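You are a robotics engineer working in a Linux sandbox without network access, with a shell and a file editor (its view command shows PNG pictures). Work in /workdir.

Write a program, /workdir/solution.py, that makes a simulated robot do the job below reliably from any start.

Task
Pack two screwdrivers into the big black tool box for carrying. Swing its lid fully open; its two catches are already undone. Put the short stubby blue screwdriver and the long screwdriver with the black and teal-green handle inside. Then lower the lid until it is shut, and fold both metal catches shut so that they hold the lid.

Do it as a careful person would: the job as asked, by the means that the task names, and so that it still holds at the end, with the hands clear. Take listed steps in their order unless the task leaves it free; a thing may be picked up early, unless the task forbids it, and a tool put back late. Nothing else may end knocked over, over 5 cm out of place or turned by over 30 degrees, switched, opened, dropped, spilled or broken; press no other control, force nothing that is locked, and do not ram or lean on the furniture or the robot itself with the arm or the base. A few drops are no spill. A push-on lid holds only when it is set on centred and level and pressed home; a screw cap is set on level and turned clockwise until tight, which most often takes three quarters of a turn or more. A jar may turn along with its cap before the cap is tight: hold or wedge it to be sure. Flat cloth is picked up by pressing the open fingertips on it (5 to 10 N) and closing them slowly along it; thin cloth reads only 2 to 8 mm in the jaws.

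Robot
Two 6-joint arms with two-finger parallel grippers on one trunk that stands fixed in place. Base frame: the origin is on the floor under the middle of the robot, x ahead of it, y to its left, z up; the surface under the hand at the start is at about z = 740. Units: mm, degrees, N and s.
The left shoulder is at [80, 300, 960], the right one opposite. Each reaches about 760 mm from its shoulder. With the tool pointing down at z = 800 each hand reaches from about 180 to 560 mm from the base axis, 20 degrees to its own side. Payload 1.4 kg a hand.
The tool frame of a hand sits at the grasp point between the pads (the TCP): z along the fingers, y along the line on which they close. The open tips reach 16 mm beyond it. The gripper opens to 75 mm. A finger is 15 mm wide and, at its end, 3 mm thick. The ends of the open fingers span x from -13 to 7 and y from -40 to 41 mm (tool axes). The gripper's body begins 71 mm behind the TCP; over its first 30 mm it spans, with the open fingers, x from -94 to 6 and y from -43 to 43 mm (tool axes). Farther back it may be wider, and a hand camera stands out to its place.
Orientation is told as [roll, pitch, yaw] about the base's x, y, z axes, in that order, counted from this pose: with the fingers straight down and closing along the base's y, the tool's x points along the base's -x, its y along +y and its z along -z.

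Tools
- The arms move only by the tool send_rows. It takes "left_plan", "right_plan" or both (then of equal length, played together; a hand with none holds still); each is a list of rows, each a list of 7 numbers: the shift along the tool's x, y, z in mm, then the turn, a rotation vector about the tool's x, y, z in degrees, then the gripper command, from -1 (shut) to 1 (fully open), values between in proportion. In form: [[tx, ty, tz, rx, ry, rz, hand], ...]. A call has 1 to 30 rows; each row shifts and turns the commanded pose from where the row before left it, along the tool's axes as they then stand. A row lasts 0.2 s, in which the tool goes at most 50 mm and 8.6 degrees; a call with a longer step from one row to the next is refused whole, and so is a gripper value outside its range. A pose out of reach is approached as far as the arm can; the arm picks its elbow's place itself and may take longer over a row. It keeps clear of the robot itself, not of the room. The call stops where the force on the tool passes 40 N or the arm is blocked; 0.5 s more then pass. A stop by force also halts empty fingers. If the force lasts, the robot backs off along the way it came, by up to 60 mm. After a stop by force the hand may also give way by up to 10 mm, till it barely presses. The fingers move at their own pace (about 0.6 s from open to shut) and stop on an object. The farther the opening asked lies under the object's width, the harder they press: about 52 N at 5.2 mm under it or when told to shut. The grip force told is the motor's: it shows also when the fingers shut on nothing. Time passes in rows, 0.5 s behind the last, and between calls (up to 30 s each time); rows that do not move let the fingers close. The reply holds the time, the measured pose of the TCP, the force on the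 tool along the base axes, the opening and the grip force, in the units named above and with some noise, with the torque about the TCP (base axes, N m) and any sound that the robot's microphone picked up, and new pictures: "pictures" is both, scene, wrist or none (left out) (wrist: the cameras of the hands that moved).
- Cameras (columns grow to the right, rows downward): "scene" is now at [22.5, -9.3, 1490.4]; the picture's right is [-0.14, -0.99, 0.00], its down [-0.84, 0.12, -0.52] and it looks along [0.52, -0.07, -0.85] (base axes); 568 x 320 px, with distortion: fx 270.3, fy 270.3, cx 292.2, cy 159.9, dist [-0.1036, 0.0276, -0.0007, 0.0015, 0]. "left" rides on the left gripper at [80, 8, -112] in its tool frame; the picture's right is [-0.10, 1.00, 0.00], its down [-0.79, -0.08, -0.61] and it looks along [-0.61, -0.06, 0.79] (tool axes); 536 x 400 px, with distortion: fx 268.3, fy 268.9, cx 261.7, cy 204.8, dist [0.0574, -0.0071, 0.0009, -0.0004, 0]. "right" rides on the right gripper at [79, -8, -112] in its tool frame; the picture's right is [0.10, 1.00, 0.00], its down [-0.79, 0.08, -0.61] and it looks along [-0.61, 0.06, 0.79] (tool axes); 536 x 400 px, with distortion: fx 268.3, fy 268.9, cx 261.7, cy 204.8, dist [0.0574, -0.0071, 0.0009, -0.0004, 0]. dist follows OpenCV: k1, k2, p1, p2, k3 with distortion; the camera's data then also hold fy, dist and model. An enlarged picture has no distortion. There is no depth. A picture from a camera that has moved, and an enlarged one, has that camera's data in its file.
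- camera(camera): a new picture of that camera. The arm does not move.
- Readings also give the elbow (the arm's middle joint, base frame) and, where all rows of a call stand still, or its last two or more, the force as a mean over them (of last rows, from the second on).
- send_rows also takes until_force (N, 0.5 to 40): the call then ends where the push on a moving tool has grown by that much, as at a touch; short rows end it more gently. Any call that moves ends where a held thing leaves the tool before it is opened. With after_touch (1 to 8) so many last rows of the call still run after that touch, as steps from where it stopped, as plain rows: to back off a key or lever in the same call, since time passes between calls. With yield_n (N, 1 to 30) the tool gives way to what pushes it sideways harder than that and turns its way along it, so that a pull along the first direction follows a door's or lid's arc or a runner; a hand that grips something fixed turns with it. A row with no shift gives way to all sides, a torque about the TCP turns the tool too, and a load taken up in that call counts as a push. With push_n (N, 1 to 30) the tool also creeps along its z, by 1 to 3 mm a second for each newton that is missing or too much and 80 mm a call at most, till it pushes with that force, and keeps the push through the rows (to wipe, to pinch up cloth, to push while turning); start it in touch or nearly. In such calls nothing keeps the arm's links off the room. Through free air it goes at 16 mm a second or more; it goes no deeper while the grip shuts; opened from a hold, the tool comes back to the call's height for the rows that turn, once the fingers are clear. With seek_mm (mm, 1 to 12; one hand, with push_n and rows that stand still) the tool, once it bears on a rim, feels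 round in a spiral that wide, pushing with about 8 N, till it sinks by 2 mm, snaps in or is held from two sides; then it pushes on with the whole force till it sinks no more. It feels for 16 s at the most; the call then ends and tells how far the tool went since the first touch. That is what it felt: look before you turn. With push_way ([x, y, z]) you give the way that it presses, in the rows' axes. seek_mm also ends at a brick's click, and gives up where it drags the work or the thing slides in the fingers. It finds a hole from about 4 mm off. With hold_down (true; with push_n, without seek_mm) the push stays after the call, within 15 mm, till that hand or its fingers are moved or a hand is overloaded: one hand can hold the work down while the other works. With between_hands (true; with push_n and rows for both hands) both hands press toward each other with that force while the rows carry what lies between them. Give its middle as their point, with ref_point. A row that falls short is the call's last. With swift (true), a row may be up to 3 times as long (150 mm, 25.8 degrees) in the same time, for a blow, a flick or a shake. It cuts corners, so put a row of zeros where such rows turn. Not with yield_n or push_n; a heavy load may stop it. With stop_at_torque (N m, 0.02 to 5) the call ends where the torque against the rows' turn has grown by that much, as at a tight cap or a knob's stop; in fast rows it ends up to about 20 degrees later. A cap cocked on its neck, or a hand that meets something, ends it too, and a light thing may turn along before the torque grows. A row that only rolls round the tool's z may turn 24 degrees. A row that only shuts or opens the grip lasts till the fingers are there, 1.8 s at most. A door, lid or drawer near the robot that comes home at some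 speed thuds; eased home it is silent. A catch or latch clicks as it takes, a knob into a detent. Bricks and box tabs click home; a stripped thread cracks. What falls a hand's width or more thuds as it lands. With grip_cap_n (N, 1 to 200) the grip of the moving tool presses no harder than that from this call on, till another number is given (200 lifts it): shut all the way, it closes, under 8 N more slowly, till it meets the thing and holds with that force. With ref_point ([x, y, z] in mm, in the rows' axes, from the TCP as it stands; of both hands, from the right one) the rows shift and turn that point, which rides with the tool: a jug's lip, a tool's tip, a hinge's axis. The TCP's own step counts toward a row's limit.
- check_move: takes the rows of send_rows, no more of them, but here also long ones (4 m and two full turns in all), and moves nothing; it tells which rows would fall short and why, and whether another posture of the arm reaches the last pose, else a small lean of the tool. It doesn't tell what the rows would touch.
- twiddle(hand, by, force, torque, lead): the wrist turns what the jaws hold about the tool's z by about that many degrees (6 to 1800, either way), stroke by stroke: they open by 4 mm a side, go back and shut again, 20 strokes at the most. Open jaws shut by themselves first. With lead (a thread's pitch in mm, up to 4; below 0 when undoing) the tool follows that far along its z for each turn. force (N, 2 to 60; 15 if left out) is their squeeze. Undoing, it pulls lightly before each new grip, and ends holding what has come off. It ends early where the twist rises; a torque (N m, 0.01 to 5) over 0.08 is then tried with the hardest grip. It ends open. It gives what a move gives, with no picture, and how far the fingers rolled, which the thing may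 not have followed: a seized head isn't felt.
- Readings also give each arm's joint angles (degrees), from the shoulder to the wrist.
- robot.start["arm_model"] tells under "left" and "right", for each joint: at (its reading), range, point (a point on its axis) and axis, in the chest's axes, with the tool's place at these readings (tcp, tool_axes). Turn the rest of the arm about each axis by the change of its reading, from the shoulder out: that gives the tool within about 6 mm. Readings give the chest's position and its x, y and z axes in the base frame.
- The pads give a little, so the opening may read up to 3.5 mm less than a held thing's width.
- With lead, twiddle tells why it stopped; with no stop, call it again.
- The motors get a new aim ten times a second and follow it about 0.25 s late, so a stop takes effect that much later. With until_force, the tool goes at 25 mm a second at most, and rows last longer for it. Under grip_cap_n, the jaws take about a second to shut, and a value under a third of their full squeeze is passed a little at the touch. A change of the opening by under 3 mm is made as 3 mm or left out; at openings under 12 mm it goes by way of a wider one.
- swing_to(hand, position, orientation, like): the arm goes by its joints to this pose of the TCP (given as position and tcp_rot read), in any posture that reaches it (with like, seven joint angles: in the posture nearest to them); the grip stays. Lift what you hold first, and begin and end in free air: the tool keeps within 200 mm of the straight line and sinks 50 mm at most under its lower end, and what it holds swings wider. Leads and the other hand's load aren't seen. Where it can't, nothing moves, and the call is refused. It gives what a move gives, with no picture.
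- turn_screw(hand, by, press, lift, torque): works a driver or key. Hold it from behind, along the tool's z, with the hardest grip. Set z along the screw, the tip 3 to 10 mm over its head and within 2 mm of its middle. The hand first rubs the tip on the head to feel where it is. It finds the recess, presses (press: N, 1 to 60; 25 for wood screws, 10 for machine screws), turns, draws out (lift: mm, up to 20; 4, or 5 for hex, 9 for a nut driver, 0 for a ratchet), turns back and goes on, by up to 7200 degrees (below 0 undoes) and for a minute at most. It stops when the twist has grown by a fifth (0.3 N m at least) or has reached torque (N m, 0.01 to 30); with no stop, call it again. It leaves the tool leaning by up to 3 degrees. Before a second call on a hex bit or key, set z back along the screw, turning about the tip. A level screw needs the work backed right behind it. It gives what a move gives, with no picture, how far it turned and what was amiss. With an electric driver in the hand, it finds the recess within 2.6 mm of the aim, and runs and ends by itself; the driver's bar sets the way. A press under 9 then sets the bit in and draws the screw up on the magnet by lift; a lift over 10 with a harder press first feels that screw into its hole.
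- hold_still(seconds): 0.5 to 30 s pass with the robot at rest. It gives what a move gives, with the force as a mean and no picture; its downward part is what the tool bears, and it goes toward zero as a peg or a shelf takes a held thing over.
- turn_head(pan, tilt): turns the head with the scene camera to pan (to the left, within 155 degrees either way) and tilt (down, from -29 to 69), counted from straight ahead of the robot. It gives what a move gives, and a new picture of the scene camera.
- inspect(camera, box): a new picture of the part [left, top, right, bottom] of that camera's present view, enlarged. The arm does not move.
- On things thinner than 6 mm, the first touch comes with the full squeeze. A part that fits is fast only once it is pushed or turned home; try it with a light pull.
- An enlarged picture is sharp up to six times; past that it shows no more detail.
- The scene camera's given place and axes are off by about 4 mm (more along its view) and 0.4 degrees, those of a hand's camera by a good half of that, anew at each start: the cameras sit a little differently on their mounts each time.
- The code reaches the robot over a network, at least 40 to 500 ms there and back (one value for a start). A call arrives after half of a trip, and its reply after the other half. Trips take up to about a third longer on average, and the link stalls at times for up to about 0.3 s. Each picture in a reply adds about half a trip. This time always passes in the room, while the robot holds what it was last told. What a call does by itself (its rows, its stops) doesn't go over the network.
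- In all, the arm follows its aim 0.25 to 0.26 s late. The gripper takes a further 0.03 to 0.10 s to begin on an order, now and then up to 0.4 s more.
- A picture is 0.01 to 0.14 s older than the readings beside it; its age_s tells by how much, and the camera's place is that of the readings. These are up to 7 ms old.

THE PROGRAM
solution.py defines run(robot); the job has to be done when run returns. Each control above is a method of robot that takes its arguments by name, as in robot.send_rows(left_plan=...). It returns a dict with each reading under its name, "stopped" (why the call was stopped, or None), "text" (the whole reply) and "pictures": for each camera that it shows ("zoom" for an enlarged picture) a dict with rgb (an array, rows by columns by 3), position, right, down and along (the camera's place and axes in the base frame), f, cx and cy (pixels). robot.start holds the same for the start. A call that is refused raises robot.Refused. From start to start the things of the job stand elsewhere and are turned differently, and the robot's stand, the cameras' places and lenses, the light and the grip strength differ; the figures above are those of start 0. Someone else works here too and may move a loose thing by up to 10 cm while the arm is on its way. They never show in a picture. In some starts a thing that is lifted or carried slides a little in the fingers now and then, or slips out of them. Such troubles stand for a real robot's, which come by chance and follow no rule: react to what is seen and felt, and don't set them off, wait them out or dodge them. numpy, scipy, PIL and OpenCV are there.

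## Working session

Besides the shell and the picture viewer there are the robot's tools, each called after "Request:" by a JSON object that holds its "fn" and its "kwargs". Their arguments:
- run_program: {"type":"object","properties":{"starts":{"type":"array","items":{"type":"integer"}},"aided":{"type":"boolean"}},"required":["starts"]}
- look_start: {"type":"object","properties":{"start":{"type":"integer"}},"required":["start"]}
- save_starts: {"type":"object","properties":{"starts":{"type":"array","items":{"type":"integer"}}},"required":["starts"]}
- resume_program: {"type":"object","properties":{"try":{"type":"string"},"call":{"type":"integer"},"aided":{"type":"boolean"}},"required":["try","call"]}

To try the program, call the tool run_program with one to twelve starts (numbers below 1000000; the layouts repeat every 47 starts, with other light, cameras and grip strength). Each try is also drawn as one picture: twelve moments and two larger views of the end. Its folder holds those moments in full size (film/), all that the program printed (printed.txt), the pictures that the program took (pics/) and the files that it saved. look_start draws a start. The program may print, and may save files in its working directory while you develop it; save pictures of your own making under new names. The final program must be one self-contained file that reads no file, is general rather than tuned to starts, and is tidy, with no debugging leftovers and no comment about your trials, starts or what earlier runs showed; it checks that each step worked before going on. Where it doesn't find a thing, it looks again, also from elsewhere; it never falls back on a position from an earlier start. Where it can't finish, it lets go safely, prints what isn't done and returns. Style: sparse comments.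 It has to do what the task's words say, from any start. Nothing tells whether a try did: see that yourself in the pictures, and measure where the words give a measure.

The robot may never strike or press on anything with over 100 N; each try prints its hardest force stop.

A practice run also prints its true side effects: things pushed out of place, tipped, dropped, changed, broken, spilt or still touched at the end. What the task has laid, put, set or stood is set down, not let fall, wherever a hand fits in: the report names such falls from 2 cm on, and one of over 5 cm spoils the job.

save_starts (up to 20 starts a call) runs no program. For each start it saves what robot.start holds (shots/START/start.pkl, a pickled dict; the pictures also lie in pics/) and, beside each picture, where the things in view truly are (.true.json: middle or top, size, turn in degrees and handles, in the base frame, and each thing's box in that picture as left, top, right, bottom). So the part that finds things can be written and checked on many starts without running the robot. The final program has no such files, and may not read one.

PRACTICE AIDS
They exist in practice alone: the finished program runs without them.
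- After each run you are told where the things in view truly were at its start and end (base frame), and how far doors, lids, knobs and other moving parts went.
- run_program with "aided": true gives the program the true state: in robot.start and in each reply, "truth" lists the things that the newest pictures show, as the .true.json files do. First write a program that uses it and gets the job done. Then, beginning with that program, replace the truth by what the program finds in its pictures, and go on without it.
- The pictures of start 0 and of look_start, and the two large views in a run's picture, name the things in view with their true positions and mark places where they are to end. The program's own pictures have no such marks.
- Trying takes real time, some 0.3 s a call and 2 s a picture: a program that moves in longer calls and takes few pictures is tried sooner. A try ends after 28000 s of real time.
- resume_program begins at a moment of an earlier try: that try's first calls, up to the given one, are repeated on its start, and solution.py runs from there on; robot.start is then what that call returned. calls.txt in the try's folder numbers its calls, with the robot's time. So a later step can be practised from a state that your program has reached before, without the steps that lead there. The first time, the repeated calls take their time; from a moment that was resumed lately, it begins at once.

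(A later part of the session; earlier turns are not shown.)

View /workdir/m2.png

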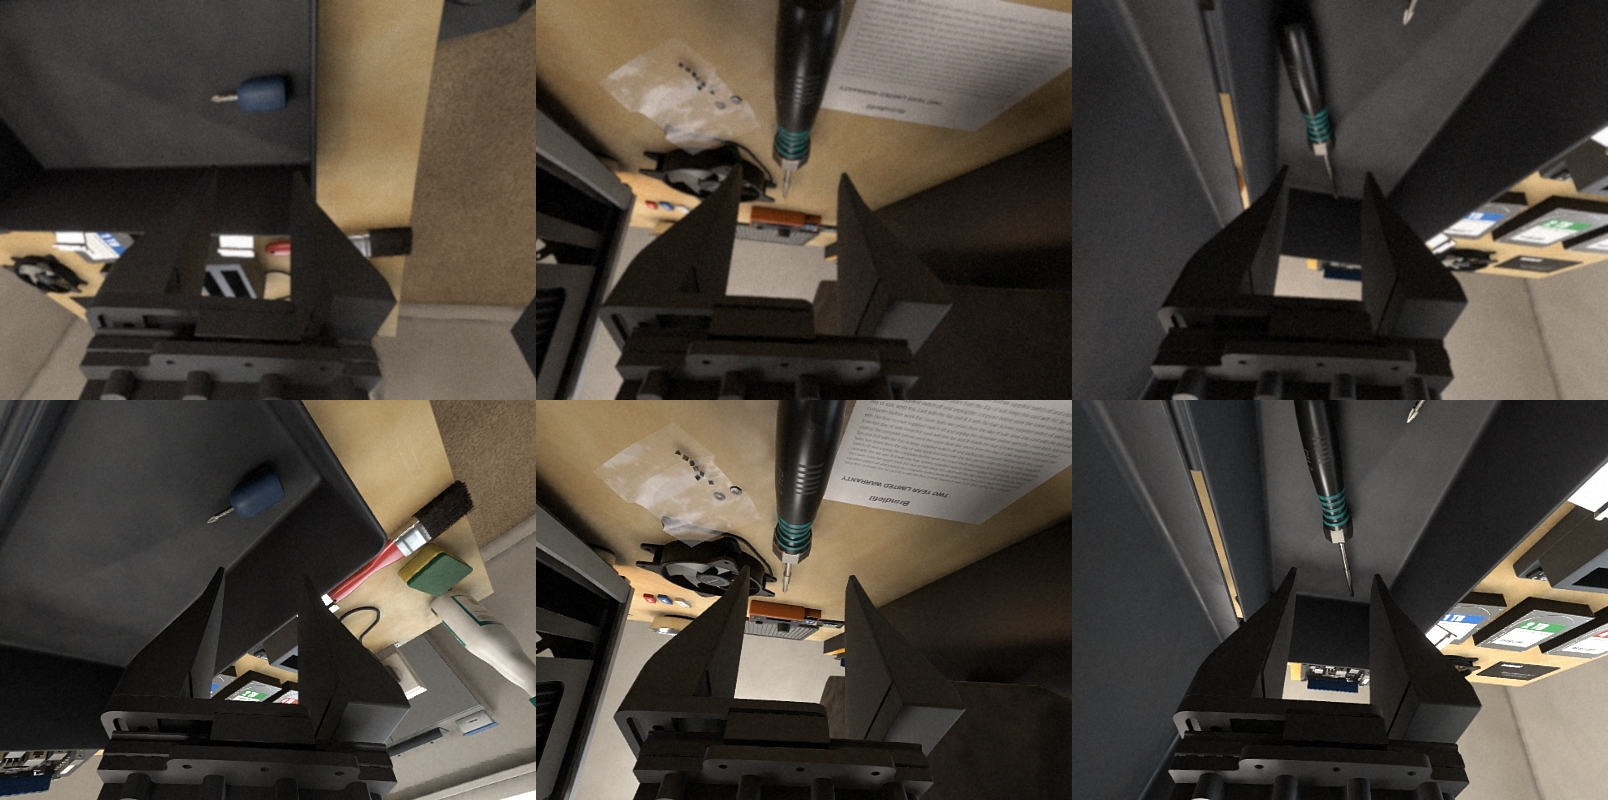

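Request:
{"fn": "run_program", "kwargs": {"starts": [1012,1013,1014,1015,1016,1017,1018,1019,1020,1021,1022,1023], "aided": false}}

```text
start 1012: the program ran to its end; ended at 356 s after 122 calls; force stops 0; side effects: none; picture: runs/055_start1012/film.png
truly, at the start (base frame, mm): tool box lid middle [542.0, 79.0, 896.0], turned to -0.0 degrees (shut 0.0, open 105.0); stubby screwdriver middle [560.0, -140.0, 755.0], turned 90.0 degrees; tool box middle [542.0, 84.0, 801.0], turned 3.0 degrees; screwdriver middle [426.0, -227.0, 756.0], turned 94.0 degrees; tool box left catch middle [439.0, -48.0, 835.0], turned to 60.0 degrees (shut 0.0, open 60.0); tool box right catch middle [658.0, -37.0, 835.0], turned to 60.0 degrees (shut 0.0, open 60.0); washer bag middle [398.0, -310.0, 748.0]; washer middle [401.0, -287.0, 741.0], turned 90.0 degrees; washer middle [390.0, -275.0, 741.0], turned 90.0 degrees; dusting brush middle [355.0, 320.0, 748.0], turned -178.0 degrees; fan connector middle [452.0, -335.0, 743.0], turned 173.0 degrees; fan lead middle [483.0, -272.0, 742.0]; sponge middle [320.0, 420.0, 756.0]; case fan rotor middle [542.0, -307.0, 753.0], turned to -0.0 degrees (shut 0.0, open 360.0); case fan middle [542.0, -307.0, 752.0], turned 118.0 degrees; drive dock middle [556.0, 350.0, 773.0], turned 90.0 degrees
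truly, at the end (base frame, mm): tool box lid middle [545.0, 77.0, 896.0], turned to -0.0 degrees (shut 0.0, open 105.0); tool box middle [544.0, 82.0, 801.0], turned 3.0 degrees; tool box left catch middle [440.0, -33.0, 854.0], turned to 0.0 degrees (shut 0.0, open 60.0); tool box right catch middle [660.0, -21.0, 854.0], turned to 0.0 degrees (shut 0.0, open 60.0); spray bottle trigger middle [338.0, 541.0, 965.0], turned to -0.0 degrees (shut 0.0, open 20.0); central radiator screw middle [410.0, -408.0, 989.0], turned to 720.0 degrees (shut 720.0, open 0.0); sponge middle [320.0, 420.0, 756.0]; spray bottle middle [325.0, 575.0, 875.0], turned 110.0 degrees; washer bag middle [398.0, -310.0, 748.0]; dusting brush middle [355.0, 320.0, 748.0], turned -178.0 degrees; washer middle [390.0, -275.0, 741.0], turned 90.0 degrees; warranty leaflet middle [333.0, -163.0, 740.0], its own corners [[382.0, -223.0, 740.0], [374.0, -98.0, 741.0], [285.0, -104.0, 740.0], [292.0, -228.0, 740.0]], 100% lying open; front radiator screw middle [522.0, -418.0, 989.0], turned to 720.0 degrees (shut 720.0, open 0.0); computer middle [429.0, -536.0, 922.0], turned 85.0 degrees; fan connector middle [452.0, -335.0, 743.0], turned 173.0 degrees; supply switch middle [271.0, -524.0, 800.0], turned to -10.0 degrees (shut -10.0, open 10.0)
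truly, parts that move: tool box lid turns from 0 (shut) to 105 (open) degrees: -0 at the start, -0 to 105 on the way, -0 at the end; tool box left catch turns from 0 (shut) to 60 (open) degrees: 60 at the start, 0 to 60 on the way, 0 at the end; tool box right catch turns from 0 (shut) to 60 (open) degrees: 60 at the start, 0 to 60 on the way, 0 at the end; case fan rotor turns from 0 (shut) to 360 (open) degrees: -0 at the start, -0 to -0 on the way, -0 at the end; central radiator screw turns from 720 (shut) to 0 (open) degrees: 720 at the start, 720 to 720 on the way, 720 at the end; dock switch turns from -10 (shut) to 10 (open) degrees: -10 at the start, -10 to -10 on the way, -10 at the end; speed dial turns from 0 (shut) to 270 (open) degrees: 0 at the start, 0 to 0 on the way, 0 at the end; tester switch turns from -10 (shut) to 10 (open) degrees: -10 at the start, -10 to -10 on the way, -10 at the end
Both screwdrivers are in the box, its lid is shut and both catches have clicked.

start 1013: the program ran to its end; ended at 345 s after 124 calls; force stops 0; side effects: none; picture: runs/055_start1013/film.png
truly, at the start (base frame, mm): tool box lid middle [542.0, 80.0, 896.0], turned to -0.0 degrees (shut 0.0, open 105.0); stubby screwdriver middle [560.0, -90.0, 755.0], turned 90.0 degrees; tool box middle [542.0, 85.0, 801.0], turned -1.0 degrees; screwdriver middle [426.0, -177.0, 756.0], turned 94.0 degrees; tool box left catch middle [431.0, -41.0, 835.0], turned to 60.0 degrees (shut 0.0, open 60.0); tool box right catch middle [651.0, -43.0, 835.0], turned to 60.0 degrees (shut 0.0, open 60.0); washer bag middle [398.0, -260.0, 748.0]; washer middle [390.0, -225.0, 741.0], turned 90.0 degrees; washer middle [401.0, -237.0, 741.0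], turned 90.0 degrees; fan connector middle [452.0, -285.0, 743.0], turned 173.0 degrees; fan lead middle [483.0, -222.0, 742.0]; dusting brush middle [355.0, 370.0, 748.0], turned -178.0 degrees; warranty leaflet middle [335.0, -101.0, 740.0], its own corners [[381.0, -163.0, 740.0], [378.0, -38.0, 740.0], [288.0, -40.0, 740.0], [291.0, -165.0, 741.0]], 100% lying open; case fan rotor middle [542.0, -257.0, 753.0], turned to -0.0 degrees (shut 0.0, open 360.0); case fan middle [542.0, -257.0, 752.0], turned 118.0 degrees; drive dock middle [556.0, 400.0, 773.0], turned 90.0 degrees
truly, at the end (base frame, mm): tool box lid middle [543.0, 82.0, 896.0], turned to -0.0 degrees (shut 0.0, open 105.0); tool box middle [543.0, 87.0, 801.0], turned 0.0 degrees; tool box left catch middle [434.0, -22.0, 854.0], turned to 0.0 degrees (shut 0.0, open 60.0); tool box right catch middle [654.0, -21.0, 854.0], turned to 0.0 degrees (shut 0.0, open 60.0); central radiator screw middle [410.0, -358.0, 989.0], turned to 720.0 degrees (shut 720.0, open 0.0); spray bottle trigger middle [338.0, 591.0, 965.0], turned to -0.0 degrees (shut 0.0, open 20.0); sponge middle [320.0, 470.0, 756.0]; dusting brush middle [355.0, 370.0, 748.0], turned -178.0 degrees; washer bag middle [398.0, -260.0, 748.0]; washer middle [390.0, -225.0, 741.0], turned 90.0 degrees; spray bottle middle [325.0, 625.0, 875.0], turned 110.0 degrees; computer middle [429.0, -486.0, 922.0], turned 85.0 degrees; warranty leaflet middle [335.0, -113.0, 740.0], its own corners [[381.0, -174.0, 740.0], [379.0, -49.0, 741.0], [289.0, -51.0, 740.0], [291.0, -176.0, 740.0]], 100% lying open; fan connector middle [452.0, -285.0, 743.0], turned 173.0 degrees; supply switch middle [271.0, -474.0, 800.0], turned to -10.0 degrees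 (shut -10.0, open 10.0); fan lead middle [483.0, -222.0, 742.0]
truly, parts that move: tool box lid turns from 0 (shut) to 105 (open) degrees: -0 at the start, -0 to 105 on the way, -0 at the end; tool box left catch turns from 0 (shut) to 60 (open) degrees: 60 at the start, 0 to 60 on the way, 0 at the end; tool box right catch turns from 0 (shut) to 60 (open) degrees: 60 at the start, 0 to 60 on the way, 0 at the end; case fan rotor turns from 0 (shut) to 360 (open) degrees: -0 at the start, -0 to -0 on the way, -0 at the end; central radiator screw turns from 720 (shut) to 0 (open) degrees: 720 at the start, 720 to 720 on the way, 720 at the end; dock switch turns from -10 (shut) to 10 (open) degrees: -10 at the start, -10 to -10 on the way, -10 at the end; speed dial turns from 0 (shut) to 270 (open) degrees: 0 at the start, 0 to 0 on the way, 0 at the end; tester switch turns from -10 (shut) to 10 (open) degrees: -10 at the start, -10 to -10 on the way, -10 at the end
Both screwdrivers are in the box, its lid is shut and both catches have clicked.

start 1014: the program ran to its end; ended at 422 s after 148 calls; force stops 0; side effects: none; picture: runs/055_start1014/film.png
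truly, at the start (base frame, mm): tool box lid middle [595.0, 72.0, 896.0], turned to -0.0 degrees (shut 0.0, open 105.0); stubby screwdriver middle [610.0, -90.0, 755.0], turned 90.0 degrees; tool box middle [595.0, 67.0, 801.0], turned -179.0 degrees; screwdriver middle [476.0, -177.0, 756.0], turned 94.0 degrees; tool box left catch middle [702.0, 196.0, 835.0], turned to 60.0 degrees (shut 0.0, open 60.0); tool box right catch middle [482.0, 191.0, 835.0], turned to 60.0 degrees (shut 0.0, open 60.0); fan connector middle [502.0, -285.0, 743.0], turned 173.0 degrees; washer bag middle [448.0, -260.0, 748.0]; dusting brush middle [405.0, 370.0, 748.0], turned -178.0 degrees; washer middle [451.0, -237.0, 741.0], turned 90.0 degrees; fan lead middle [533.0, -222.0, 742.0]; case fan rotor middle [592.0, -257.0, 753.0], turned to -0.0 degrees (shut 0.0, open 360.0); case fan middle [592.0, -257.0, 752.0], turned 118.0 degrees; washer middle [440.0, -225.0, 741.0], turned 90.0 degrees; computer middle [479.0, -486.0, 922.0], turned 85.0 degrees; sponge middle [370.0, 470.0, 756.0]
truly, at the end (base frame, mm): tool box lid middle [596.0, 73.0, 896.0], turned to -0.0 degrees (shut 0.0, open 105.0); tool box middle [596.0, 68.0, 801.0], turned -179.0 degrees; tool box left catch middle [703.0, 180.0, 854.0], turned to 0.0 degrees (shut 0.0, open 60.0); tool box right catch middle [483.0, 175.0, 854.0], turned to 0.0 degrees (shut 0.0, open 60.0); dusting brush middle [405.0, 370.0, 748.0], turned -178.0 degrees; washer bag middle [448.0, -260.0, 748.0]; washer middle [440.0, -225.0, 741.0], turned 90.0 degrees; sponge middle [370.0, 470.0, 756.0]; supply switch middle [321.0, -474.0, 800.0], turned to -10.0 degrees (shut -10.0, open 10.0); warranty leaflet middle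 [387.0, -111.0, 740.0], its own corners [[435.0, -172.0, 740.0], [429.0, -47.0, 741.0], [339.0, -51.0, 740.0], [345.0, -176.0, 740.0]], 100% lying open; computer middle [479.0, -486.0, 922.0], turned 85.0 degrees; fan connector middle [502.0, -285.0, 743.0], turned 173.0 degrees; fan lead middle [533.0, -222.0, 742.0]; spray bottle middle [375.0, 625.0, 875.0], turned 110.0 degrees; case fan rotor middle [592.0, -257.0, 753.0], turned to -0.0 degrees (shut 0.0, open 360.0); case fan middle [592.0, -257.0, 752.0], turned 118.0 degrees
truly, parts that move: tool box lid turns from 0 (shut) to 105 (open) degrees: -0 at the start, -0 to 105 on the way, -0 at the end; tool box left catch turns from 0 (shut) to 60 (open) degrees: 60 at the start, 0 to 60 on the way, 0 at the end; tool box right catch turns from 0 (shut) to 60 (open) degrees: 60 at the start, 0 to 60 on the way, 0 at the end; case fan rotor turns from 0 (shut) to 360 (open) degrees: -0 at the start, -0 to -0 on the way, -0 at the end; speed dial turns from 0 (shut) to 270 (open) degrees: 0 at the start, 0 to 0 on the way, 0 at the end; tester switch turns from -10 (shut) to 10 (open) degrees: -10 at the start, -10 to -10 on the way, -10 at the end; supply switch turns from -10 (shut) to 10 (open) degrees: -10 at the start, -10 to -10 on the way, -10 at the end; dock switch turns from -10 (shut) to 10 (open) degrees: -10 at the start, -10 to -10 on the way, -10 at the end
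Both screwdrivers are in the box, its lid is shut and both catches have clicked.

start 1015: the program ran to its end; ended at 370 s after 131 calls; force stops 0; side effects: none; picture: runs/055_start1015/film.png
truly, at the start (base frame, mm): tool box lid middle [576.0, 47.0, 896.0], turned to -0.0 degrees (shut 0.0, open 105.0); stubby screwdriver middle [610.0, -140.0, 755.0], turned 90.0 degrees; tool box middle [576.0, 52.0, 801.0], turned -3.0 degrees; screwdriver middle [476.0, -227.0, 756.0], turned 94.0 degrees; tool box left catch middle [460.0, -69.0, 835.0], turned to 60.0 degrees (shut 0.0, open 60.0); tool box right catch middle [680.0, -80.0, 835.0], turned to 60.0 degrees (shut 0.0, open 60.0); dusting brush middle [405.0, 320.0, 748.0], turned -178.0 degrees; washer bag middle [448.0, -310.0, 748.0]; washer middle [440.0, -275.0, 741.0], turned 90.0 degrees; washer middle [451.0, -287.0, 741.0], turned 90.0 degrees; fan connector middle [502.0, -335.0, 743.0], turned 173.0 degrees; sponge middle [370.0, 420.0, 756.0]; fan lead middle [533.0, -272.0, 742.0]; warranty leaflet middle [385.0, -151.0, 740.0], its own corners [[431.0, -213.0, 740.0], [428.0, -88.0, 740.0], [338.0, -90.0, 740.0], [341.0, -215.0, 741.0]], 100% lying open; computer middle [479.0, -536.0, 922.0], turned 85.0 degrees; case fan rotor middle [592.0, -307.0, 753.0], turned to -0.0 degrees (shut 0.0, open 360.0)
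truly, at the end (base frame, mm): tool box lid middle [582.0, 51.0, 896.0], turned to -0.0 degrees (shut 0.0, open 105.0); tool box middle [582.0, 56.0, 801.0], turned -1.0 degrees; tool box left catch middle [471.0, -52.0, 854.0], turned to 0.0 degrees (shut 0.0, open 60.0); tool box right catch middle [691.0, -54.0, 854.0], turned to 0.0 degrees (shut 0.0, open 60.0); central radiator screw middle [460.0, -408.0, 989.0], turned to 720.0 degrees (shut 720.0, open 0.0); sponge middle [370.0, 420.0, 756.0]; dusting brush middle [405.0, 320.0, 748.0], turned -178.0 degrees; washer bag middle [448.0, -310.0, 748.0]; warranty leaflet middle [385.0, -163.0, 740.0], its own corners [[431.0, -225.0, 740.0], [429.0, -100.0, 741.0], [339.0, -101.0, 740.0], [341.0, -226.0, 740.0]], 100% lying open; supply switch middle [321.0, -524.0, 800.0], turned to -10.0 degrees (shut -10.0, open 10.0); computer middle [479.0, -536.0, 922.0], turned 85.0 degrees; spray bottle middle [375.0, 575.0, 875.0], turned 110.0 degrees; fan connector middle [502.0, -335.0, 743.0], turned 173.0 degrees; fan lead middle [533.0, -272.0, 742.0]; case fan rotor middle [592.0, -307.0, 753.0], turned to -0.0 degrees (shut 0.0, open 360.0); case fan middle [592.0, -307.0, 752.0], turned 118.0 degrees
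truly, parts that move: tool box lid turns from 0 (shut) to 105 (open) degrees: -0 at the start, -0 to 105 on the way, -0 at the end; tool box left catch turns from 0 (shut) to 60 (open) degrees: 60 at the start, 0 to 60 on the way, 0 at the end; tool box right catch turns from 0 (shut) to 60 (open) degrees: 60 at the start, 0 to 60 on the way, 0 at the end; case fan rotor turns from 0 (shut) to 360 (open) degrees: -0 at the start, -0 to -0 on the way, -0 at the end; central radiator screw turns from 720 (shut) to 0 (open) degrees: 720 at the start, 720 to 720 on the way, 720 at the end; speed dial turns from 0 (shut) to 270 (open) degrees: 0 at the start, 0 to 0 on the way, 0 at the end; tester switch turns from -10 (shut) to 10 (open) degrees: -10 at the start, -10 to -10 on the way, -10 at the end; dock switch turns from -10 (shut) to 10 (open) degrees: -10 at the start, -10 to -10 on the way, -10 at the end
Both screwdrivers are in the box, its lid is shut and both catches have clicked.

start 1016: the program ran to its end; ended at 415 s after 133 calls; force stops 0; side effects: none; picture: runs/055_start1016/film.png
truly, at the start (base frame, mm): tool box lid middle [592.0, 95.0, 896.0], turned to -0.0 degrees (shut 0.0, open 105.0); stubby screwdriver middle [560.0, -140.0, 755.0], turned 90.0 degrees; tool box middle [592.0, 100.0, 801.0], turned 0.0 degrees; screwdriver middle [426.0, -227.0, 756.0], turned 94.0 degrees; tool box left catch middle [482.0, -27.0, 835.0], turned to 60.0 degrees (shut 0.0, open 60.0); tool box right catch middle [702.0, -27.0, 835.0], turned to 60.0 degrees (shut 0.0, open 60.0); washer bag middle [398.0, -310.0, 748.0]; washer middle [401.0, -287.0, 741.0], turned 90.0 degrees; washer middle [390.0, -275.0, 741.0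], turned 90.0 degrees; dusting brush middle [355.0, 320.0, 748.0], turned -178.0 degrees; fan connector middle [452.0, -335.0, 743.0], turned 173.0 degrees; fan lead middle [483.0, -272.0, 742.0]; sponge middle [320.0, 420.0, 756.0]; case fan rotor middle [542.0, -307.0, 753.0], turned to -0.0 degrees (shut 0.0, open 360.0); case fan middle [542.0, -307.0, 752.0], turned 118.0 degrees; drive dock middle [556.0, 350.0, 773.0], turned 90.0 degrees
truly, at the end (base frame, mm): tool box lid middle [594.0, 96.0, 896.0], turned to -0.0 degrees (shut 0.0, open 105.0); tool box middle [594.0, 101.0, 801.0], turned 0.0 degrees; tool box left catch middle [485.0, -9.0, 854.0], turned to 0.0 degrees (shut 0.0, open 60.0); tool box right catch middle [705.0, -7.0, 854.0], turned to 0.0 degrees (shut 0.0, open 60.0); central radiator screw middle [410.0, -408.0, 989.0], turned to 720.0 degrees (shut 720.0, open 0.0); sponge middle [320.0, 420.0, 756.0]; dusting brush middle [355.0, 320.0, 748.0], turned -178.0 degrees; washer bag middle [398.0, -310.0, 748.0]; washer middle [390.0, -275.0, 741.0], turned 90.0 degrees; front radiator screw middle [522.0, -418.0, 989.0], turned to 720.0 degrees (shut 720.0, open 0.0); computer middle [429.0, -536.0, 922.0], turned 85.0 degrees; warranty leaflet middle [335.0, -163.0, 740.0], its own corners [[382.0, -224.0, 740.0], [378.0, -99.0, 741.0], [288.0, -102.0, 740.0], [292.0, -227.0, 740.0]], 100% lying open; fan connector middle [452.0, -335.0, 743.0], turned 173.0 degrees; supply switch middle [271.0, -524.0, 800.0], turned to -10.0 degrees (shut -10.0, open 10.0); spray bottle middle [325.0, 575.0, 875.0], turned 110.0 degrees; fan lead middle [483.0, -272.0, 742.0]
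truly, parts that move: tool box lid turns from 0 (shut) to 105 (open) degrees: -0 at the start, -0 to 105 on the way, -0 at the end; tool box left catch turns from 0 (shut) to 60 (open) degrees: 60 at the start, 0 to 60 on the way, 0 at the end; tool box right catch turns from 0 (shut) to 60 (open) degrees: 60 at the start, 0 to 60 on the way, 0 at the end; case fan rotor turns from 0 (shut) to 360 (open) degrees: -0 at the start, -0 to -0 on the way, -0 at the end; central radiator screw turns from 720 (shut) to 0 (open) degrees: 720 at the start, 720 to 720 on the way, 720 at the end; dock switch turns from -10 (shut) to 10 (open) degrees: -10 at the start, -10 to -10 on the way, -10 at the end; speed dial turns from 0 (shut) to 270 (open) degrees: 0 at the start, 0 to 0 on the way, 0 at the end; tester switch turns from -10 (shut) to 10 (open) degrees: -10 at the start, -10 to -10 on the way, -10 at the end
Both screwdrivers are in the box, its lid is shut and both catches have clicked.

start 1017: the program ran to its end; ended at 466 s after 173 calls; force stops 0; side effects: none; picture: runs/055_start1017/film.png
truly, at the start (base frame, mm): tool box lid middle [629.0, 41.0, 896.0], turned to -0.0 degrees (shut 0.0, open 105.0); stubby screwdriver middle [660.0, -190.0, 755.0], turned 90.0 degrees; tool box middle [629.0, 36.0, 801.0], turned -177.0 degrees; screwdriver middle [526.0, -277.0, 756.0], turned 94.0 degrees; tool box left catch middle [732.0, 169.0, 835.0], turned to 60.0 degrees (shut 0.0, open 60.0); tool box right catch middle [513.0, 157.0, 835.0], turned to 60.0 degrees (shut 0.0, open 60.0); sponge middle [420.0, 370.0, 756.0]; dusting brush middle [455.0, 270.0, 748.0], turned -178.0 degrees; washer middle [490.0, -325.0,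 741.0], turned 90.0 degrees; warranty leaflet middle [435.0, -201.0, 740.0], its own corners [[481.0, -263.0, 740.0], [478.0, -138.0, 740.0], [388.0, -140.0, 740.0], [391.0, -265.0, 741.0]], 100% lying open; washer bag middle [498.0, -360.0, 748.0]; washer middle [501.0, -337.0, 741.0], turned 90.0 degrees; fan connector middle [552.0, -385.0, 743.0], turned 173.0 degrees; fan lead middle [583.0, -322.0, 742.0]; spray bottle middle [425.0, 525.0, 875.0], turned 110.0 degrees; dock cord middle [574.0, 437.0, 746.0]
truly, at the end (base frame, mm): tool box lid middle [636.0, 42.0, 896.0], turned to -0.0 degrees (shut 0.0, open 105.0); tool box middle [636.0, 37.0, 801.0], turned -179.0 degrees; tool box left catch middle [743.0, 149.0, 854.0], turned to 0.0 degrees (shut 0.0, open 60.0); tool box right catch middle [524.0, 143.0, 854.0], turned to 0.0 degrees (shut 0.0, open 60.0); sponge middle [420.0, 370.0, 756.0]; dusting brush middle [455.0, 270.0, 748.0], turned -178.0 degrees; spray bottle middle [425.0, 525.0, 875.0], turned 110.0 degrees; warranty leaflet middle [442.0, -213.0, 740.0], its own corners [[489.0, -274.0, 740.0], [485.0, -149.0, 741.0], [395.0, -151.0, 740.0], [399.0, -276.0, 740.0]], 100% lying open; washer bag middle [498.0, -360.0, 748.0]; supply switch middle [371.0, -574.0, 800.0], turned to -10.0 degrees (shut -10.0, open 10.0); computer middle [529.0, -586.0, 922.0], turned 85.0 degrees; fan connector middle [552.0, -385.0, 743.0], turned 173.0 degrees; fan lead middle [583.0, -322.0, 742.0]; memory module middle [521.0, -603.0, 869.0], turned 85.0 degrees; dock cord middle [574.0, 437.0, 746.0]; case fan rotor middle [642.0, -357.0, 753.0], turned to -0.0 degrees (shut 0.0, open 360.0)
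truly, parts that move: tool box lid turns from 0 (shut) to 105 (open) degrees: -0 at the start, -0 to 105 on the way, -0 at the end; tool box left catch turns from 0 (shut) to 60 (open) degrees: 60 at the start, 0 to 60 on the way, 0 at the end; tool box right catch turns from 0 (shut) to 60 (open) degrees: 60 at the start, 0 to 60 on the way, 0 at the end; case fan rotor turns from 0 (shut) to 360 (open) degrees: -0 at the start, -0 to -0 on the way, -0 at the end; speed dial turns from 0 (shut) to 270 (open) degrees: 0 at the start, 0 to 0 on the way, 0 at the end; tester switch turns from -10 (shut) to 10 (open) degrees: -10 at the start, -10 to -10 on the way, -10 at the end; spray bottle trigger turns from 0 (shut) to 20 (open) degrees: -0 at the start, -0 to -0 on the way, -0 at the end; supply switch turns from -10 (shut) to 10 (open) degrees: -10 at the start, -10 to -10 on the way, -10 at the end
Hitch: the catch does not click.
Both screwdrivers are in the box, its lid is shut and both catches have clicked.

start 1018: the program ran to its end; ended at 342 s after 127 calls; force stops 0; side effects: none; picture: runs/055_start1018/film.png
truly, at the start (base frame, mm): tool box lid middle [612.0, 6.0, 896.0], turned to -0.0 degrees (shut 0.0, open 105.0); stubby screwdriver middle [660.0, -190.0, 755.0], turned 90.0 degrees; tool box middle [613.0, 1.0, 801.0], turned -174.0 degrees; screwdriver middle [526.0, -277.0, 756.0], turned 94.0 degrees; tool box left catch middle [710.0, 138.0, 835.0], turned to 60.0 degrees (shut 0.0, open 60.0); tool box right catch middle [491.0, 116.0, 835.0], turned to 60.0 degrees (shut 0.0, open 60.0); dusting brush middle [455.0, 270.0, 748.0], turned -178.0 degrees; sponge middle [420.0, 370.0, 756.0]; washer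 middle [490.0, -325.0, 741.0], turned 90.0 degrees; warranty leaflet middle [435.0, -201.0, 740.0], its own corners [[481.0, -263.0, 740.0], [478.0, -138.0, 740.0], [388.0, -140.0, 740.0], [391.0, -265.0, 741.0]], 100% lying open; washer bag middle [498.0, -360.0, 748.0]; washer middle [501.0, -337.0, 741.0], turned 90.0 degrees; spray bottle trigger middle [438.0, 491.0, 965.0], turned to -0.0 degrees (shut 0.0, open 20.0); fan lead middle [583.0, -322.0, 742.0]; spray bottle middle [425.0, 525.0, 875.0], turned 110.0 degrees; dock cord middle [574.0, 437.0, 746.0]
truly, at the end (base frame, mm): tool box lid middle [614.0, 10.0, 896.0], turned to -0.0 degrees (shut 0.0, open 105.0); tool box middle [614.0, 6.0, 801.0], turned -175.0 degrees; tool box left catch middle [714.0, 124.0, 854.0], turned to 0.0 degrees (shut 0.0, open 60.0); tool box right catch middle [495.0, 105.0, 854.0], turned to 0.0 degrees (shut 0.0, open 60.0); sponge middle [420.0, 370.0, 756.0]; dusting brush middle [455.0, 270.0, 748.0], turned -178.0 degrees; spray bottle middle [425.0, 525.0, 875.0], turned 110.0 degrees; warranty leaflet middle [435.0, -212.0, 740.0], its own corners [[484.0, -271.0, 740.0], [475.0, -146.0, 741.0], [386.0, -153.0, 740.0], [395.0, -278.0, 740.0]], 100% lying open; washer bag middle [498.0, -360.0, 748.0]; supply switch middle [371.0, -574.0, 800.0], turned to -10.0 degrees (shut -10.0, open 10.0); computer middle [529.0, -586.0, 922.0], turned 85.0 degrees; fan connector middle [552.0, -385.0, 743.0], turned 173.0 degrees; fan lead middle [583.0, -322.0, 742.0]; dock cord middle [574.0, 437.0, 746.0]; drive dock middle [656.0, 300.0, 773.0], turned 90.0 degrees; case fan rotor middle [642.0, -357.0, 753.0], turned to -0.0 degrees (shut 0.0, open 360.0)
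truly, parts that move: tool box lid turns from 0 (shut) to 105 (open) degrees: -0 at the start, -0 to 105 on the way, -0 at the end; tool box left catch turns from 0 (shut) to 60 (open) degrees: 60 at the start, 0 to 60 on the way, 0 at the end; tool box right catch turns from 0 (shut) to 60 (open) degrees: 60 at the start, 0 to 60 on the way, 0 at the end; spray bottle trigger turns from 0 (shut) to 20 (open) degrees: -0 at the start, -0 to -0 on the way, -0 at the end; case fan rotor turns from 0 (shut) to 360 (open) degrees: -0 at the start, -0 to -0 on the way, -0 at the end; speed dial turns from 0 (shut) to 270 (open) degrees: 0 at the start, 0 to 0 on the way, 0 at the end; dock switch turns from -10 (shut) to 10 (open) degrees: -10 at the start, -10 to -10 on the way, -10 at the end; tester switch turns from -10 (shut) to 10 (open) degrees: -10 at the start, -10 to -10 on the way, -10 at the end
Both screwdrivers are in the box, its lid is shut and both catches have clicked.

start 1019: the program ran to its end; ended at 367 s after 129 calls; force stops 0; side effects: none; picture: runs/055_start1019/film.png
truly, at the start (base frame, mm): tool box lid middle [604.0, 106.0, 896.0], turned to -0.0 degrees (shut 0.0, open 105.0); stubby screwdriver middle [610.0, -90.0, 755.0], turned 90.0 degrees; tool box middle [603.0, 101.0, 801.0], turned 172.0 degrees; screwdriver middle [476.0, -177.0, 756.0], turned 94.0 degrees; tool box left catch middle [729.0, 212.0, 835.0], turned to 60.0 degrees (shut 0.0, open 60.0); tool box right catch middle [512.0, 242.0, 835.0], turned to 60.0 degrees (shut 0.0, open 60.0); fan connector middle [502.0, -285.0, 743.0], turned 173.0 degrees; washer bag middle [448.0, -260.0, 748.0]; dusting brush middle [405.0, 370.0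, 748.0], turned -178.0 degrees; washer middle [451.0, -237.0, 741.0], turned 90.0 degrees; fan lead middle [533.0, -222.0, 742.0]; case fan rotor middle [592.0, -257.0, 753.0], turned to -0.0 degrees (shut 0.0, open 360.0); case fan middle [592.0, -257.0, 752.0], turned 118.0 degrees; washer middle [440.0, -225.0, 741.0], turned 90.0 degrees; computer middle [479.0, -486.0, 922.0], turned 85.0 degrees; sponge middle [370.0, 470.0, 756.0]
truly, at the end (base frame, mm): tool box lid middle [605.0, 107.0, 896.0], turned to -0.0 degrees (shut 0.0, open 105.0); tool box middle [604.0, 102.0, 801.0], turned 172.0 degrees; tool box left catch middle [728.0, 196.0, 854.0], turned to 0.0 degrees (shut 0.0, open 60.0); tool box right catch middle [510.0, 225.0, 854.0], turned to 0.0 degrees (shut 0.0, open 60.0); central radiator screw middle [460.0, -358.0, 989.0], turned to 720.0 degrees (shut 720.0, open 0.0); dusting brush middle [405.0, 370.0, 748.0], turned -178.0 degrees; washer bag middle [448.0, -260.0, 748.0]; sponge middle [370.0, 470.0, 756.0]; warranty leaflet middle [394.0, -101.0, 740.0], its own corners [[443.0, -160.0, 740.0], [436.0, -36.0, 741.0], [346.0, -41.0, 740.0], [353.0, -166.0, 740.0]], 100% lying open; supply switch middle [321.0, -474.0, 800.0], turned to -10.0 degrees (shut -10.0, open 10.0); computer middle [479.0, -486.0, 922.0], turned 85.0 degrees; fan connector middle [502.0, -285.0, 743.0], turned 173.0 degrees; fan lead middle [533.0, -222.0, 742.0]; spray bottle middle [375.0, 625.0, 875.0], turned 110.0 degrees; case fan rotor middle [592.0, -257.0, 753.0], turned to -0.0 degrees (shut 0.0, open 360.0); case fan middle [592.0, -257.0, 752.0], turned 118.0 degrees
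truly, parts that move: tool box lid turns from 0 (shut) to 105 (open) degrees: -0 at the start, -0 to 105 on the way, -0 at the end; tool box left catch turns from 0 (shut) to 60 (open) degrees: 60 at the start, 0 to 60 on the way, 0 at the end; tool box right catch turns from 0 (shut) to 60 (open) degrees: 60 at the start, 0 to 60 on the way, 0 at the end; case fan rotor turns from 0 (shut) to 360 (open) degrees: -0 at the start, -0 to -0 on the way, -0 at the end; central radiator screw turns from 720 (shut) to 0 (open) degrees: 720 at the start, 720 to 720 on the way, 720 at the end; speed dial turns from 0 (shut) to 270 (open) degrees: 0 at the start, 0 to 0 on the way, 0 at the end; dock switch turns from -10 (shut) to 10 (open) degrees: -10 at the start, -10 to -10 on the way, -10 at the end; tester switch turns from -10 (shut) to 10 (open) degrees: -10 at the start, -10 to -10 on the way, -10 at the end
Both screwdrivers are in the box, its lid is shut and both catches have clicked.

start 1020: the program ran to its end; ended at 332 s after 121 calls; force stops 0; side effects: none; picture: runs/055_start1020/film.png
truly, at the start (base frame, mm): tool box lid middle [540.0, 74.0, 896.0], turned to -0.0 degrees (shut 0.0, open 105.0); stubby screwdriver middle [560.0, -90.0, 755.0], turned 90.0 degrees; tool box middle [540.0, 79.0, 801.0], turned -5.0 degrees; screwdriver middle [426.0, -177.0, 756.0], turned 94.0 degrees; tool box left catch middle [420.0, -39.0, 835.0], turned to 60.0 degrees (shut 0.0, open 60.0); tool box right catch middle [639.0, -57.0, 835.0], turned to 60.0 degrees (shut 0.0, open 60.0); washer bag middle [398.0, -260.0, 748.0]; washer middle [390.0, -225.0, 741.0], turned 90.0 degrees; washer middle [401.0, -237.0, 741.0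], turned 90.0 degrees; fan connector middle [452.0, -285.0, 743.0], turned 173.0 degrees; dusting brush middle [355.0, 370.0, 748.0], turned -178.0 degrees; fan lead middle [483.0, -222.0, 742.0]; warranty leaflet middle [335.0, -101.0, 740.0], its own corners [[381.0, -163.0, 740.0], [378.0, -38.0, 740.0], [288.0, -40.0, 740.0], [291.0, -165.0, 741.0]], 100% lying open; case fan rotor middle [542.0, -257.0, 753.0], turned to -0.0 degrees (shut 0.0, open 360.0); case fan middle [542.0, -257.0, 752.0], turned 118.0 degrees; drive dock middle [556.0, 400.0, 773.0], turned 90.0 degrees
truly, at the end (base frame, mm): tool box lid middle [544.0, 74.0, 896.0], turned to -0.0 degrees (shut 0.0, open 105.0); tool box middle [544.0, 78.0, 801.0], turned -4.0 degrees; tool box left catch middle [427.0, -23.0, 854.0], turned to 0.0 degrees (shut 0.0, open 60.0); tool box right catch middle [647.0, -38.0, 854.0], turned to 0.0 degrees (shut 0.0, open 60.0); central radiator screw middle [410.0, -358.0, 989.0], turned to 720.0 degrees (shut 720.0, open 0.0); washer bag middle [398.0, -260.0, 748.0]; washer middle [390.0, -225.0, 741.0], turned 90.0 degrees; washer middle [401.0, -237.0, 741.0], turned 90.0 degrees; dusting brush middle [355.0, 370.0, 748.0], turned -178.0 degrees; warranty leaflet middle [334.0, -101.0, 740.0], its own corners [[381.0, -163.0, 740.0], [378.0, -38.0, 741.0], [288.0, -40.0, 740.0], [291.0, -165.0, 740.0]], 100% lying open; computer middle [429.0, -486.0, 922.0], turned 85.0 degrees; fan connector middle [452.0, -285.0, 743.0], turned 173.0 degrees; sponge middle [320.0, 470.0, 756.0]; supply switch middle [271.0, -474.0, 800.0], turned to -10.0 degrees (shut -10.0, open 10.0); fan lead middle [483.0, -222.0, 742.0]; memory module middle [421.0, -503.0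, 869.0], turned 85.0 degrees
truly, parts that move: tool box lid turns from 0 (shut) to 105 (open) degrees: -0 at the start, -0 to 105 on the way, -0 at the end; tool box left catch turns from 0 (shut) to 60 (open) degrees: 60 at the start, 0 to 60 on the way, 0 at the end; tool box right catch turns from 0 (shut) to 60 (open) degrees: 60 at the start, 0 to 60 on the way, 0 at the end; case fan rotor turns from 0 (shut) to 360 (open) degrees: -0 at the start, -0 to -0 on the way, -0 at the end; central radiator screw turns from 720 (shut) to 0 (open) degrees: 720 at the start, 720 to 720 on the way, 720 at the end; dock switch turns from -10 (shut) to 10 (open) degrees: -10 at the start, -10 to -10 on the way, -10 at the end; speed dial turns from 0 (shut) to 270 (open) degrees: 0 at the start, 0 to 0 on the way, 0 at the end; tester switch turns from -10 (shut) to 10 (open) degrees: -10 at the start, -10 to -10 on the way, -10 at the end
Both screwdrivers are in the box, its lid is shut and both catches have clicked.

start 1021: the program ran to its end; ended at 364 s after 128 calls; force stops 1, the hardest at 40 N; side effects: none; picture: runs/055_start1021/film.png
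truly, at the start (base frame, mm): tool box lid middle [561.0, 123.0, 896.0], turned to -0.0 degrees (shut 0.0, open 105.0); stubby screwdriver middle [610.0, -90.0, 755.0], turned 90.0 degrees; tool box middle [561.0, 128.0, 801.0], turned 4.0 degrees; screwdriver middle [476.0, -177.0, 756.0], turned 94.0 degrees; tool box left catch middle [461.0, -7.0, 835.0], turned to 60.0 degrees (shut 0.0, open 60.0); tool box right catch middle [680.0, 9.0, 835.0], turned to 60.0 degrees (shut 0.0, open 60.0); fan connector middle [502.0, -285.0, 743.0], turned 173.0 degrees; washer bag middle [448.0, -260.0, 748.0]; dusting brush middle [405.0, 370.0, 748.0], turned -178.0 degrees; washer middle [451.0, -237.0, 741.0], turned 90.0 degrees; fan lead middle [533.0, -222.0, 742.0]; case fan rotor middle [592.0, -257.0, 753.0], turned to -0.0 degrees (shut 0.0, open 360.0); case fan middle [592.0, -257.0, 752.0], turned 118.0 degrees; washer middle [440.0, -225.0, 741.0], turned 90.0 degrees; computer middle [479.0, -486.0, 922.0], turned 85.0 degrees; sponge middle [370.0, 470.0, 756.0]
truly, at the end (base frame, mm): tool box lid middle [564.0, 126.0, 896.0], turned to -0.0 degrees (shut 0.0, open 105.0); tool box middle [563.0, 131.0, 801.0], turned 5.0 degrees; tool box left catch middle [463.0, 14.0, 854.0], turned to 0.0 degrees (shut 0.0, open 60.0); tool box right catch middle [682.0, 32.0, 854.0], turned to 0.0 degrees (shut 0.0, open 60.0); central radiator screw middle [460.0, -358.0, 989.0], turned to 720.0 degrees (shut 720.0, open 0.0); washer bag middle [448.0, -260.0, 748.0]; washer middle [440.0, -225.0, 741.0], turned 90.0 degrees; sponge middle [370.0, 470.0, 756.0]; spray bottle trigger middle [388.0, 591.0, 965.0], turned to -0.0 degrees (shut 0.0, open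 20.0); warranty leaflet middle [384.0, -111.0, 740.0], its own corners [[432.0, -172.0, 740.0], [426.0, -47.0, 741.0], [336.0, -51.0, 740.0], [342.0, -176.0, 740.0]], 100% lying open; supply switch middle [321.0, -474.0, 800.0], turned to -10.0 degrees (shut -10.0, open 10.0); dusting brush middle [405.0, 370.0, 748.0], turned -178.0 degrees; computer middle [479.0, -486.0, 922.0], turned 85.0 degrees; fan connector middle [502.0, -285.0, 743.0], turned 173.0 degrees; spray bottle middle [375.0, 625.0, 875.0], turned 110.0 degrees; fan lead middle [533.0, -222.0, 742.0]
truly, parts that move: tool box lid turns from 0 (shut) to 105 (open) degrees: -0 at the start, -0 to 105 on the way, -0 at the end; tool box left catch turns from 0 (shut) to 60 (open) degrees: 60 at the start, 0 to 60 on the way, 0 at the end; tool box right catch turns from 0 (shut) to 60 (open) degrees: 60 at the start, -0 to 60 on the way, 0 at the end; case fan rotor turns from 0 (shut) to 360 (open) degrees: -0 at the start, -0 to -0 on the way, -0 at the end; dock switch turns from -10 (shut) to 10 (open) degrees: -10 at the start, -10 to -10 on the way, -10 at the end; speed dial turns from 0 (shut) to 270 (open) degrees: 0 at the start, 0 to 0 on the way, 0 at the end; tester switch turns from -10 (shut) to 10 (open) degrees: -10 at the start, -10 to -10 on the way, -10 at the end; spray bottle trigger turns from 0 (shut) to 20 (open) degrees: -0 at the start, -0 to -0 on the way, -0 at the end
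Both screwdrivers are in the box, its lid is shut and both catches have clicked.

start 1022: the program ran to its end; ended at 554 s after 168 calls; force stops 0; side effects: none; picture: runs/055_start1022/film.png
truly, at the start (base frame, mm): tool box lid middle [586.0, 71.0, 896.0], turned to -0.0 degrees (shut 0.0, open 105.0); stubby screwdriver middle [610.0, -90.0, 755.0], turned 90.0 degrees; tool box middle [586.0, 66.0, 801.0], turned -179.0 degrees; screwdriver middle [476.0, -177.0, 756.0], turned 94.0 degrees; tool box left catch middle [695.0, 194.0, 835.0], turned to 60.0 degrees (shut 0.0, open 60.0); tool box right catch middle [475.0, 192.0, 835.0], turned to 60.0 degrees (shut 0.0, open 60.0); fan connector middle [502.0, -285.0, 743.0], turned 173.0 degrees; washer bag middle [448.0, -260.0, 748.0]; washer middle [451.0, -237.0, 741.0], turned 90.0 degrees; dusting brush middle [405.0, 370.0, 748.0], turned -178.0 degrees; fan lead middle [533.0, -222.0, 742.0]; case fan rotor middle [592.0, -257.0, 753.0], turned to -0.0 degrees (shut 0.0, open 360.0); case fan middle [592.0, -257.0, 752.0], turned 118.0 degrees; washer middle [440.0, -225.0, 741.0], turned 90.0 degrees; computer middle [479.0, -486.0, 922.0], turned 85.0 degrees; sponge middle [370.0, 470.0, 756.0]
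truly, at the end (base frame, mm): tool box lid middle [587.0, 76.0, 896.0], turned to -0.0 degrees (shut 0.0, open 105.0); tool box middle [587.0, 71.0, 801.0], turned -179.0 degrees; tool box left catch middle [696.0, 181.0, 854.0], turned to 0.0 degrees (shut 0.0, open 60.0); tool box right catch middle [476.0, 179.0, 854.0], turned to 0.0 degrees (shut 0.0, open 60.0); central radiator screw middle [460.0, -358.0, 989.0], turned to 720.0 degrees (shut 720.0, open 0.0); dusting brush middle [405.0, 370.0, 748.0], turned -178.0 degrees; washer middle [441.0, -226.0, 741.0], turned 90.0 degrees; washer bag middle [449.0, -262.0, 745.0]; sponge middle [370.0, 470.0, 756.0]; warranty leaflet middle [384.0, -112.0, 740.0], its own corners [[431.0, -173.0, 740.0], [427.0, -48.0, 741.0], [337.0, -52.0, 740.0], [341.0, -177.0, 740.0]], 100% lying open; supply switch middle [321.0, -474.0, 800.0], turned to -10.0 degrees (shut -10.0, open 10.0); computer middle [479.0, -486.0, 922.0], turned 85.0 degrees; fan connector middle [502.0, -285.0, 743.0], turned 173.0 degrees; fan lead middle [533.0, -222.0, 742.0]; spray bottle middle [375.0, 625.0, 875.0], turned 110.0 degrees; case fan rotor middle [592.0, -257.0, 753.0], turned to 0.0 degrees (shut 0.0, open 360.0)
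truly, parts that move: tool box lid turns from 0 (shut) to 105 (open) degrees: -0 at the start, -0 to 105 on the way, -0 at the end; tool box left catch turns from 0 (shut) to 60 (open) degrees: 60 at the start, 0 to 60 on the way, 0 at the end; tool box right catch turns from 0 (shut) to 60 (open) degrees: 60 at the start, 0 to 60 on the way, 0 at the end; case fan rotor turns from 0 (shut) to 360 (open) degrees: -0 at the start, -0 to -0 on the way, 0 at the end; central radiator screw turns from 720 (shut) to 0 (open) degrees: 720 at the start, 720 to 720 on the way, 720 at the end; speed dial turns from 0 (shut) to 270 (open) degrees: 0 at the start, 0 to 0 on the way, 0 at the end; tester switch turns from -10 (shut) to 10 (open) degrees: -10 at the start, -10 to -10 on the way, -10 at the end; supply switch turns from -10 (shut) to 10 (open) degrees: -10 at the start, -10 to -10 on the way, -10 at the end
Hitch: no clear way for the right arm.
Hitch: no clear way for the right arm.
Hitch: the right hand lost its hold.
Both screwdrivers are in the box, its lid is shut and both catches have clicked.

start 1023: the program ran to its end; ended at 361 s after 128 calls; force stops 0; side effects: none; picture: runs/055_start1023/film.png
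truly, at the start (base frame, mm): tool box lid middle [628.0, 77.0, 896.0], turned to -0.0 degrees (shut 0.0, open 105.0); stubby screwdriver middle [560.0, -140.0, 755.0], turned 90.0 degrees; tool box middle [628.0, 82.0, 801.0], turned 1.0 degrees; screwdriver middle [426.0, -227.0, 756.0], turned 94.0 degrees; tool box left catch middle [521.0, -48.0, 835.0], turned to 60.0 degrees (shut 0.0, open 60.0); tool box right catch middle [741.0, -42.0, 835.0], turned to 60.0 degrees (shut 0.0, open 60.0); washer bag middle [398.0, -310.0, 748.0]; washer middle [401.0, -287.0, 741.0], turned 90.0 degrees; washer middle [390.0, -275.0, 741.0], turned 90.0 degrees; dusting brush middle [355.0, 320.0, 748.0], turned -178.0 degrees; fan connector middle [452.0, -335.0, 743.0], turned 173.0 degrees; fan lead middle [483.0, -272.0, 742.0]; sponge middle [320.0, 420.0, 756.0]; case fan rotor middle [542.0, -307.0, 753.0], turned to -0.0 degrees (shut 0.0, open 360.0); case fan middle [542.0, -307.0, 752.0], turned 118.0 degrees; drive dock middle [556.0, 350.0, 773.0], turned 90.0 degrees
truly, at the end (base frame, mm): tool box lid middle [634.0, 81.0, 896.0], turned to -0.0 degrees (shut 0.0, open 105.0); tool box middle [634.0, 86.0, 801.0], turned 1.0 degrees; tool box left catch middle [526.0, -25.0, 854.0], turned to 0.0 degrees (shut 0.0, open 60.0); tool box right catch middle [746.0, -21.0, 854.0], turned to 0.0 degrees (shut 0.0, open 60.0); central radiator screw middle [410.0, -408.0, 989.0], turned to 720.0 degrees (shut 720.0, open 0.0); dusting brush middle [355.0, 320.0, 748.0], turned -178.0 degrees; sponge middle [320.0, 420.0, 756.0]; washer bag middle [398.0, -310.0, 748.0]; washer middle [390.0, -275.0, 741.0], turned 90.0 degrees; front radiator screw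 middle [522.0, -418.0, 989.0], turned to 720.0 degrees (shut 720.0, open 0.0); warranty leaflet middle [336.0, -163.0, 740.0], its own corners [[382.0, -225.0, 740.0], [380.0, -100.0, 741.0], [290.0, -102.0, 740.0], [292.0, -227.0, 740.0]], 100% lying open; computer middle [429.0, -536.0, 922.0], turned 85.0 degrees; fan connector middle [452.0, -335.0, 743.0], turned 173.0 degrees; spray bottle middle [325.0, 575.0, 875.0], turned 110.0 degrees; supply switch middle [271.0, -524.0, 800.0], turned to -10.0 degrees (shut -10.0, open 10.0); fan lead middle [483.0, -272.0, 742.0]
truly, parts that move: tool box lid turns from 0 (shut) to 105 (open) degrees: -0 at the start, -0 to 105 on the way, -0 at the end; tool box left catch turns from 0 (shut) to 60 (open) degrees: 60 at the start, 0 to 60 on the way, 0 at the end; tool box right catch turns from 0 (shut) to 60 (open) degrees: 60 at the start, 0 to 60 on the way, 0 at the end; case fan rotor turns from 0 (shut) to 360 (open) degrees: -0 at the start, -0 to -0 on the way, -0 at the end; central radiator screw turns from 720 (shut) to 0 (open) degrees: 720 at the start, 720 to 720 on the way, 720 at the end; dock switch turns from -10 (shut) to 10 (open) degrees: -10 at the start, -10 to -10 on the way, -10 at the end; speed dial turns from 0 (shut) to 270 (open) degrees: 0 at the start, 0 to 0 on the way, 0 at the end; socket lever turns from 0 (shut) to 110 (open) degrees: -0 at the start, -0 to -0 on the way, -0 at the end
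Both screwdrivers are in the box, its lid is shut and both catches have clicked.
```

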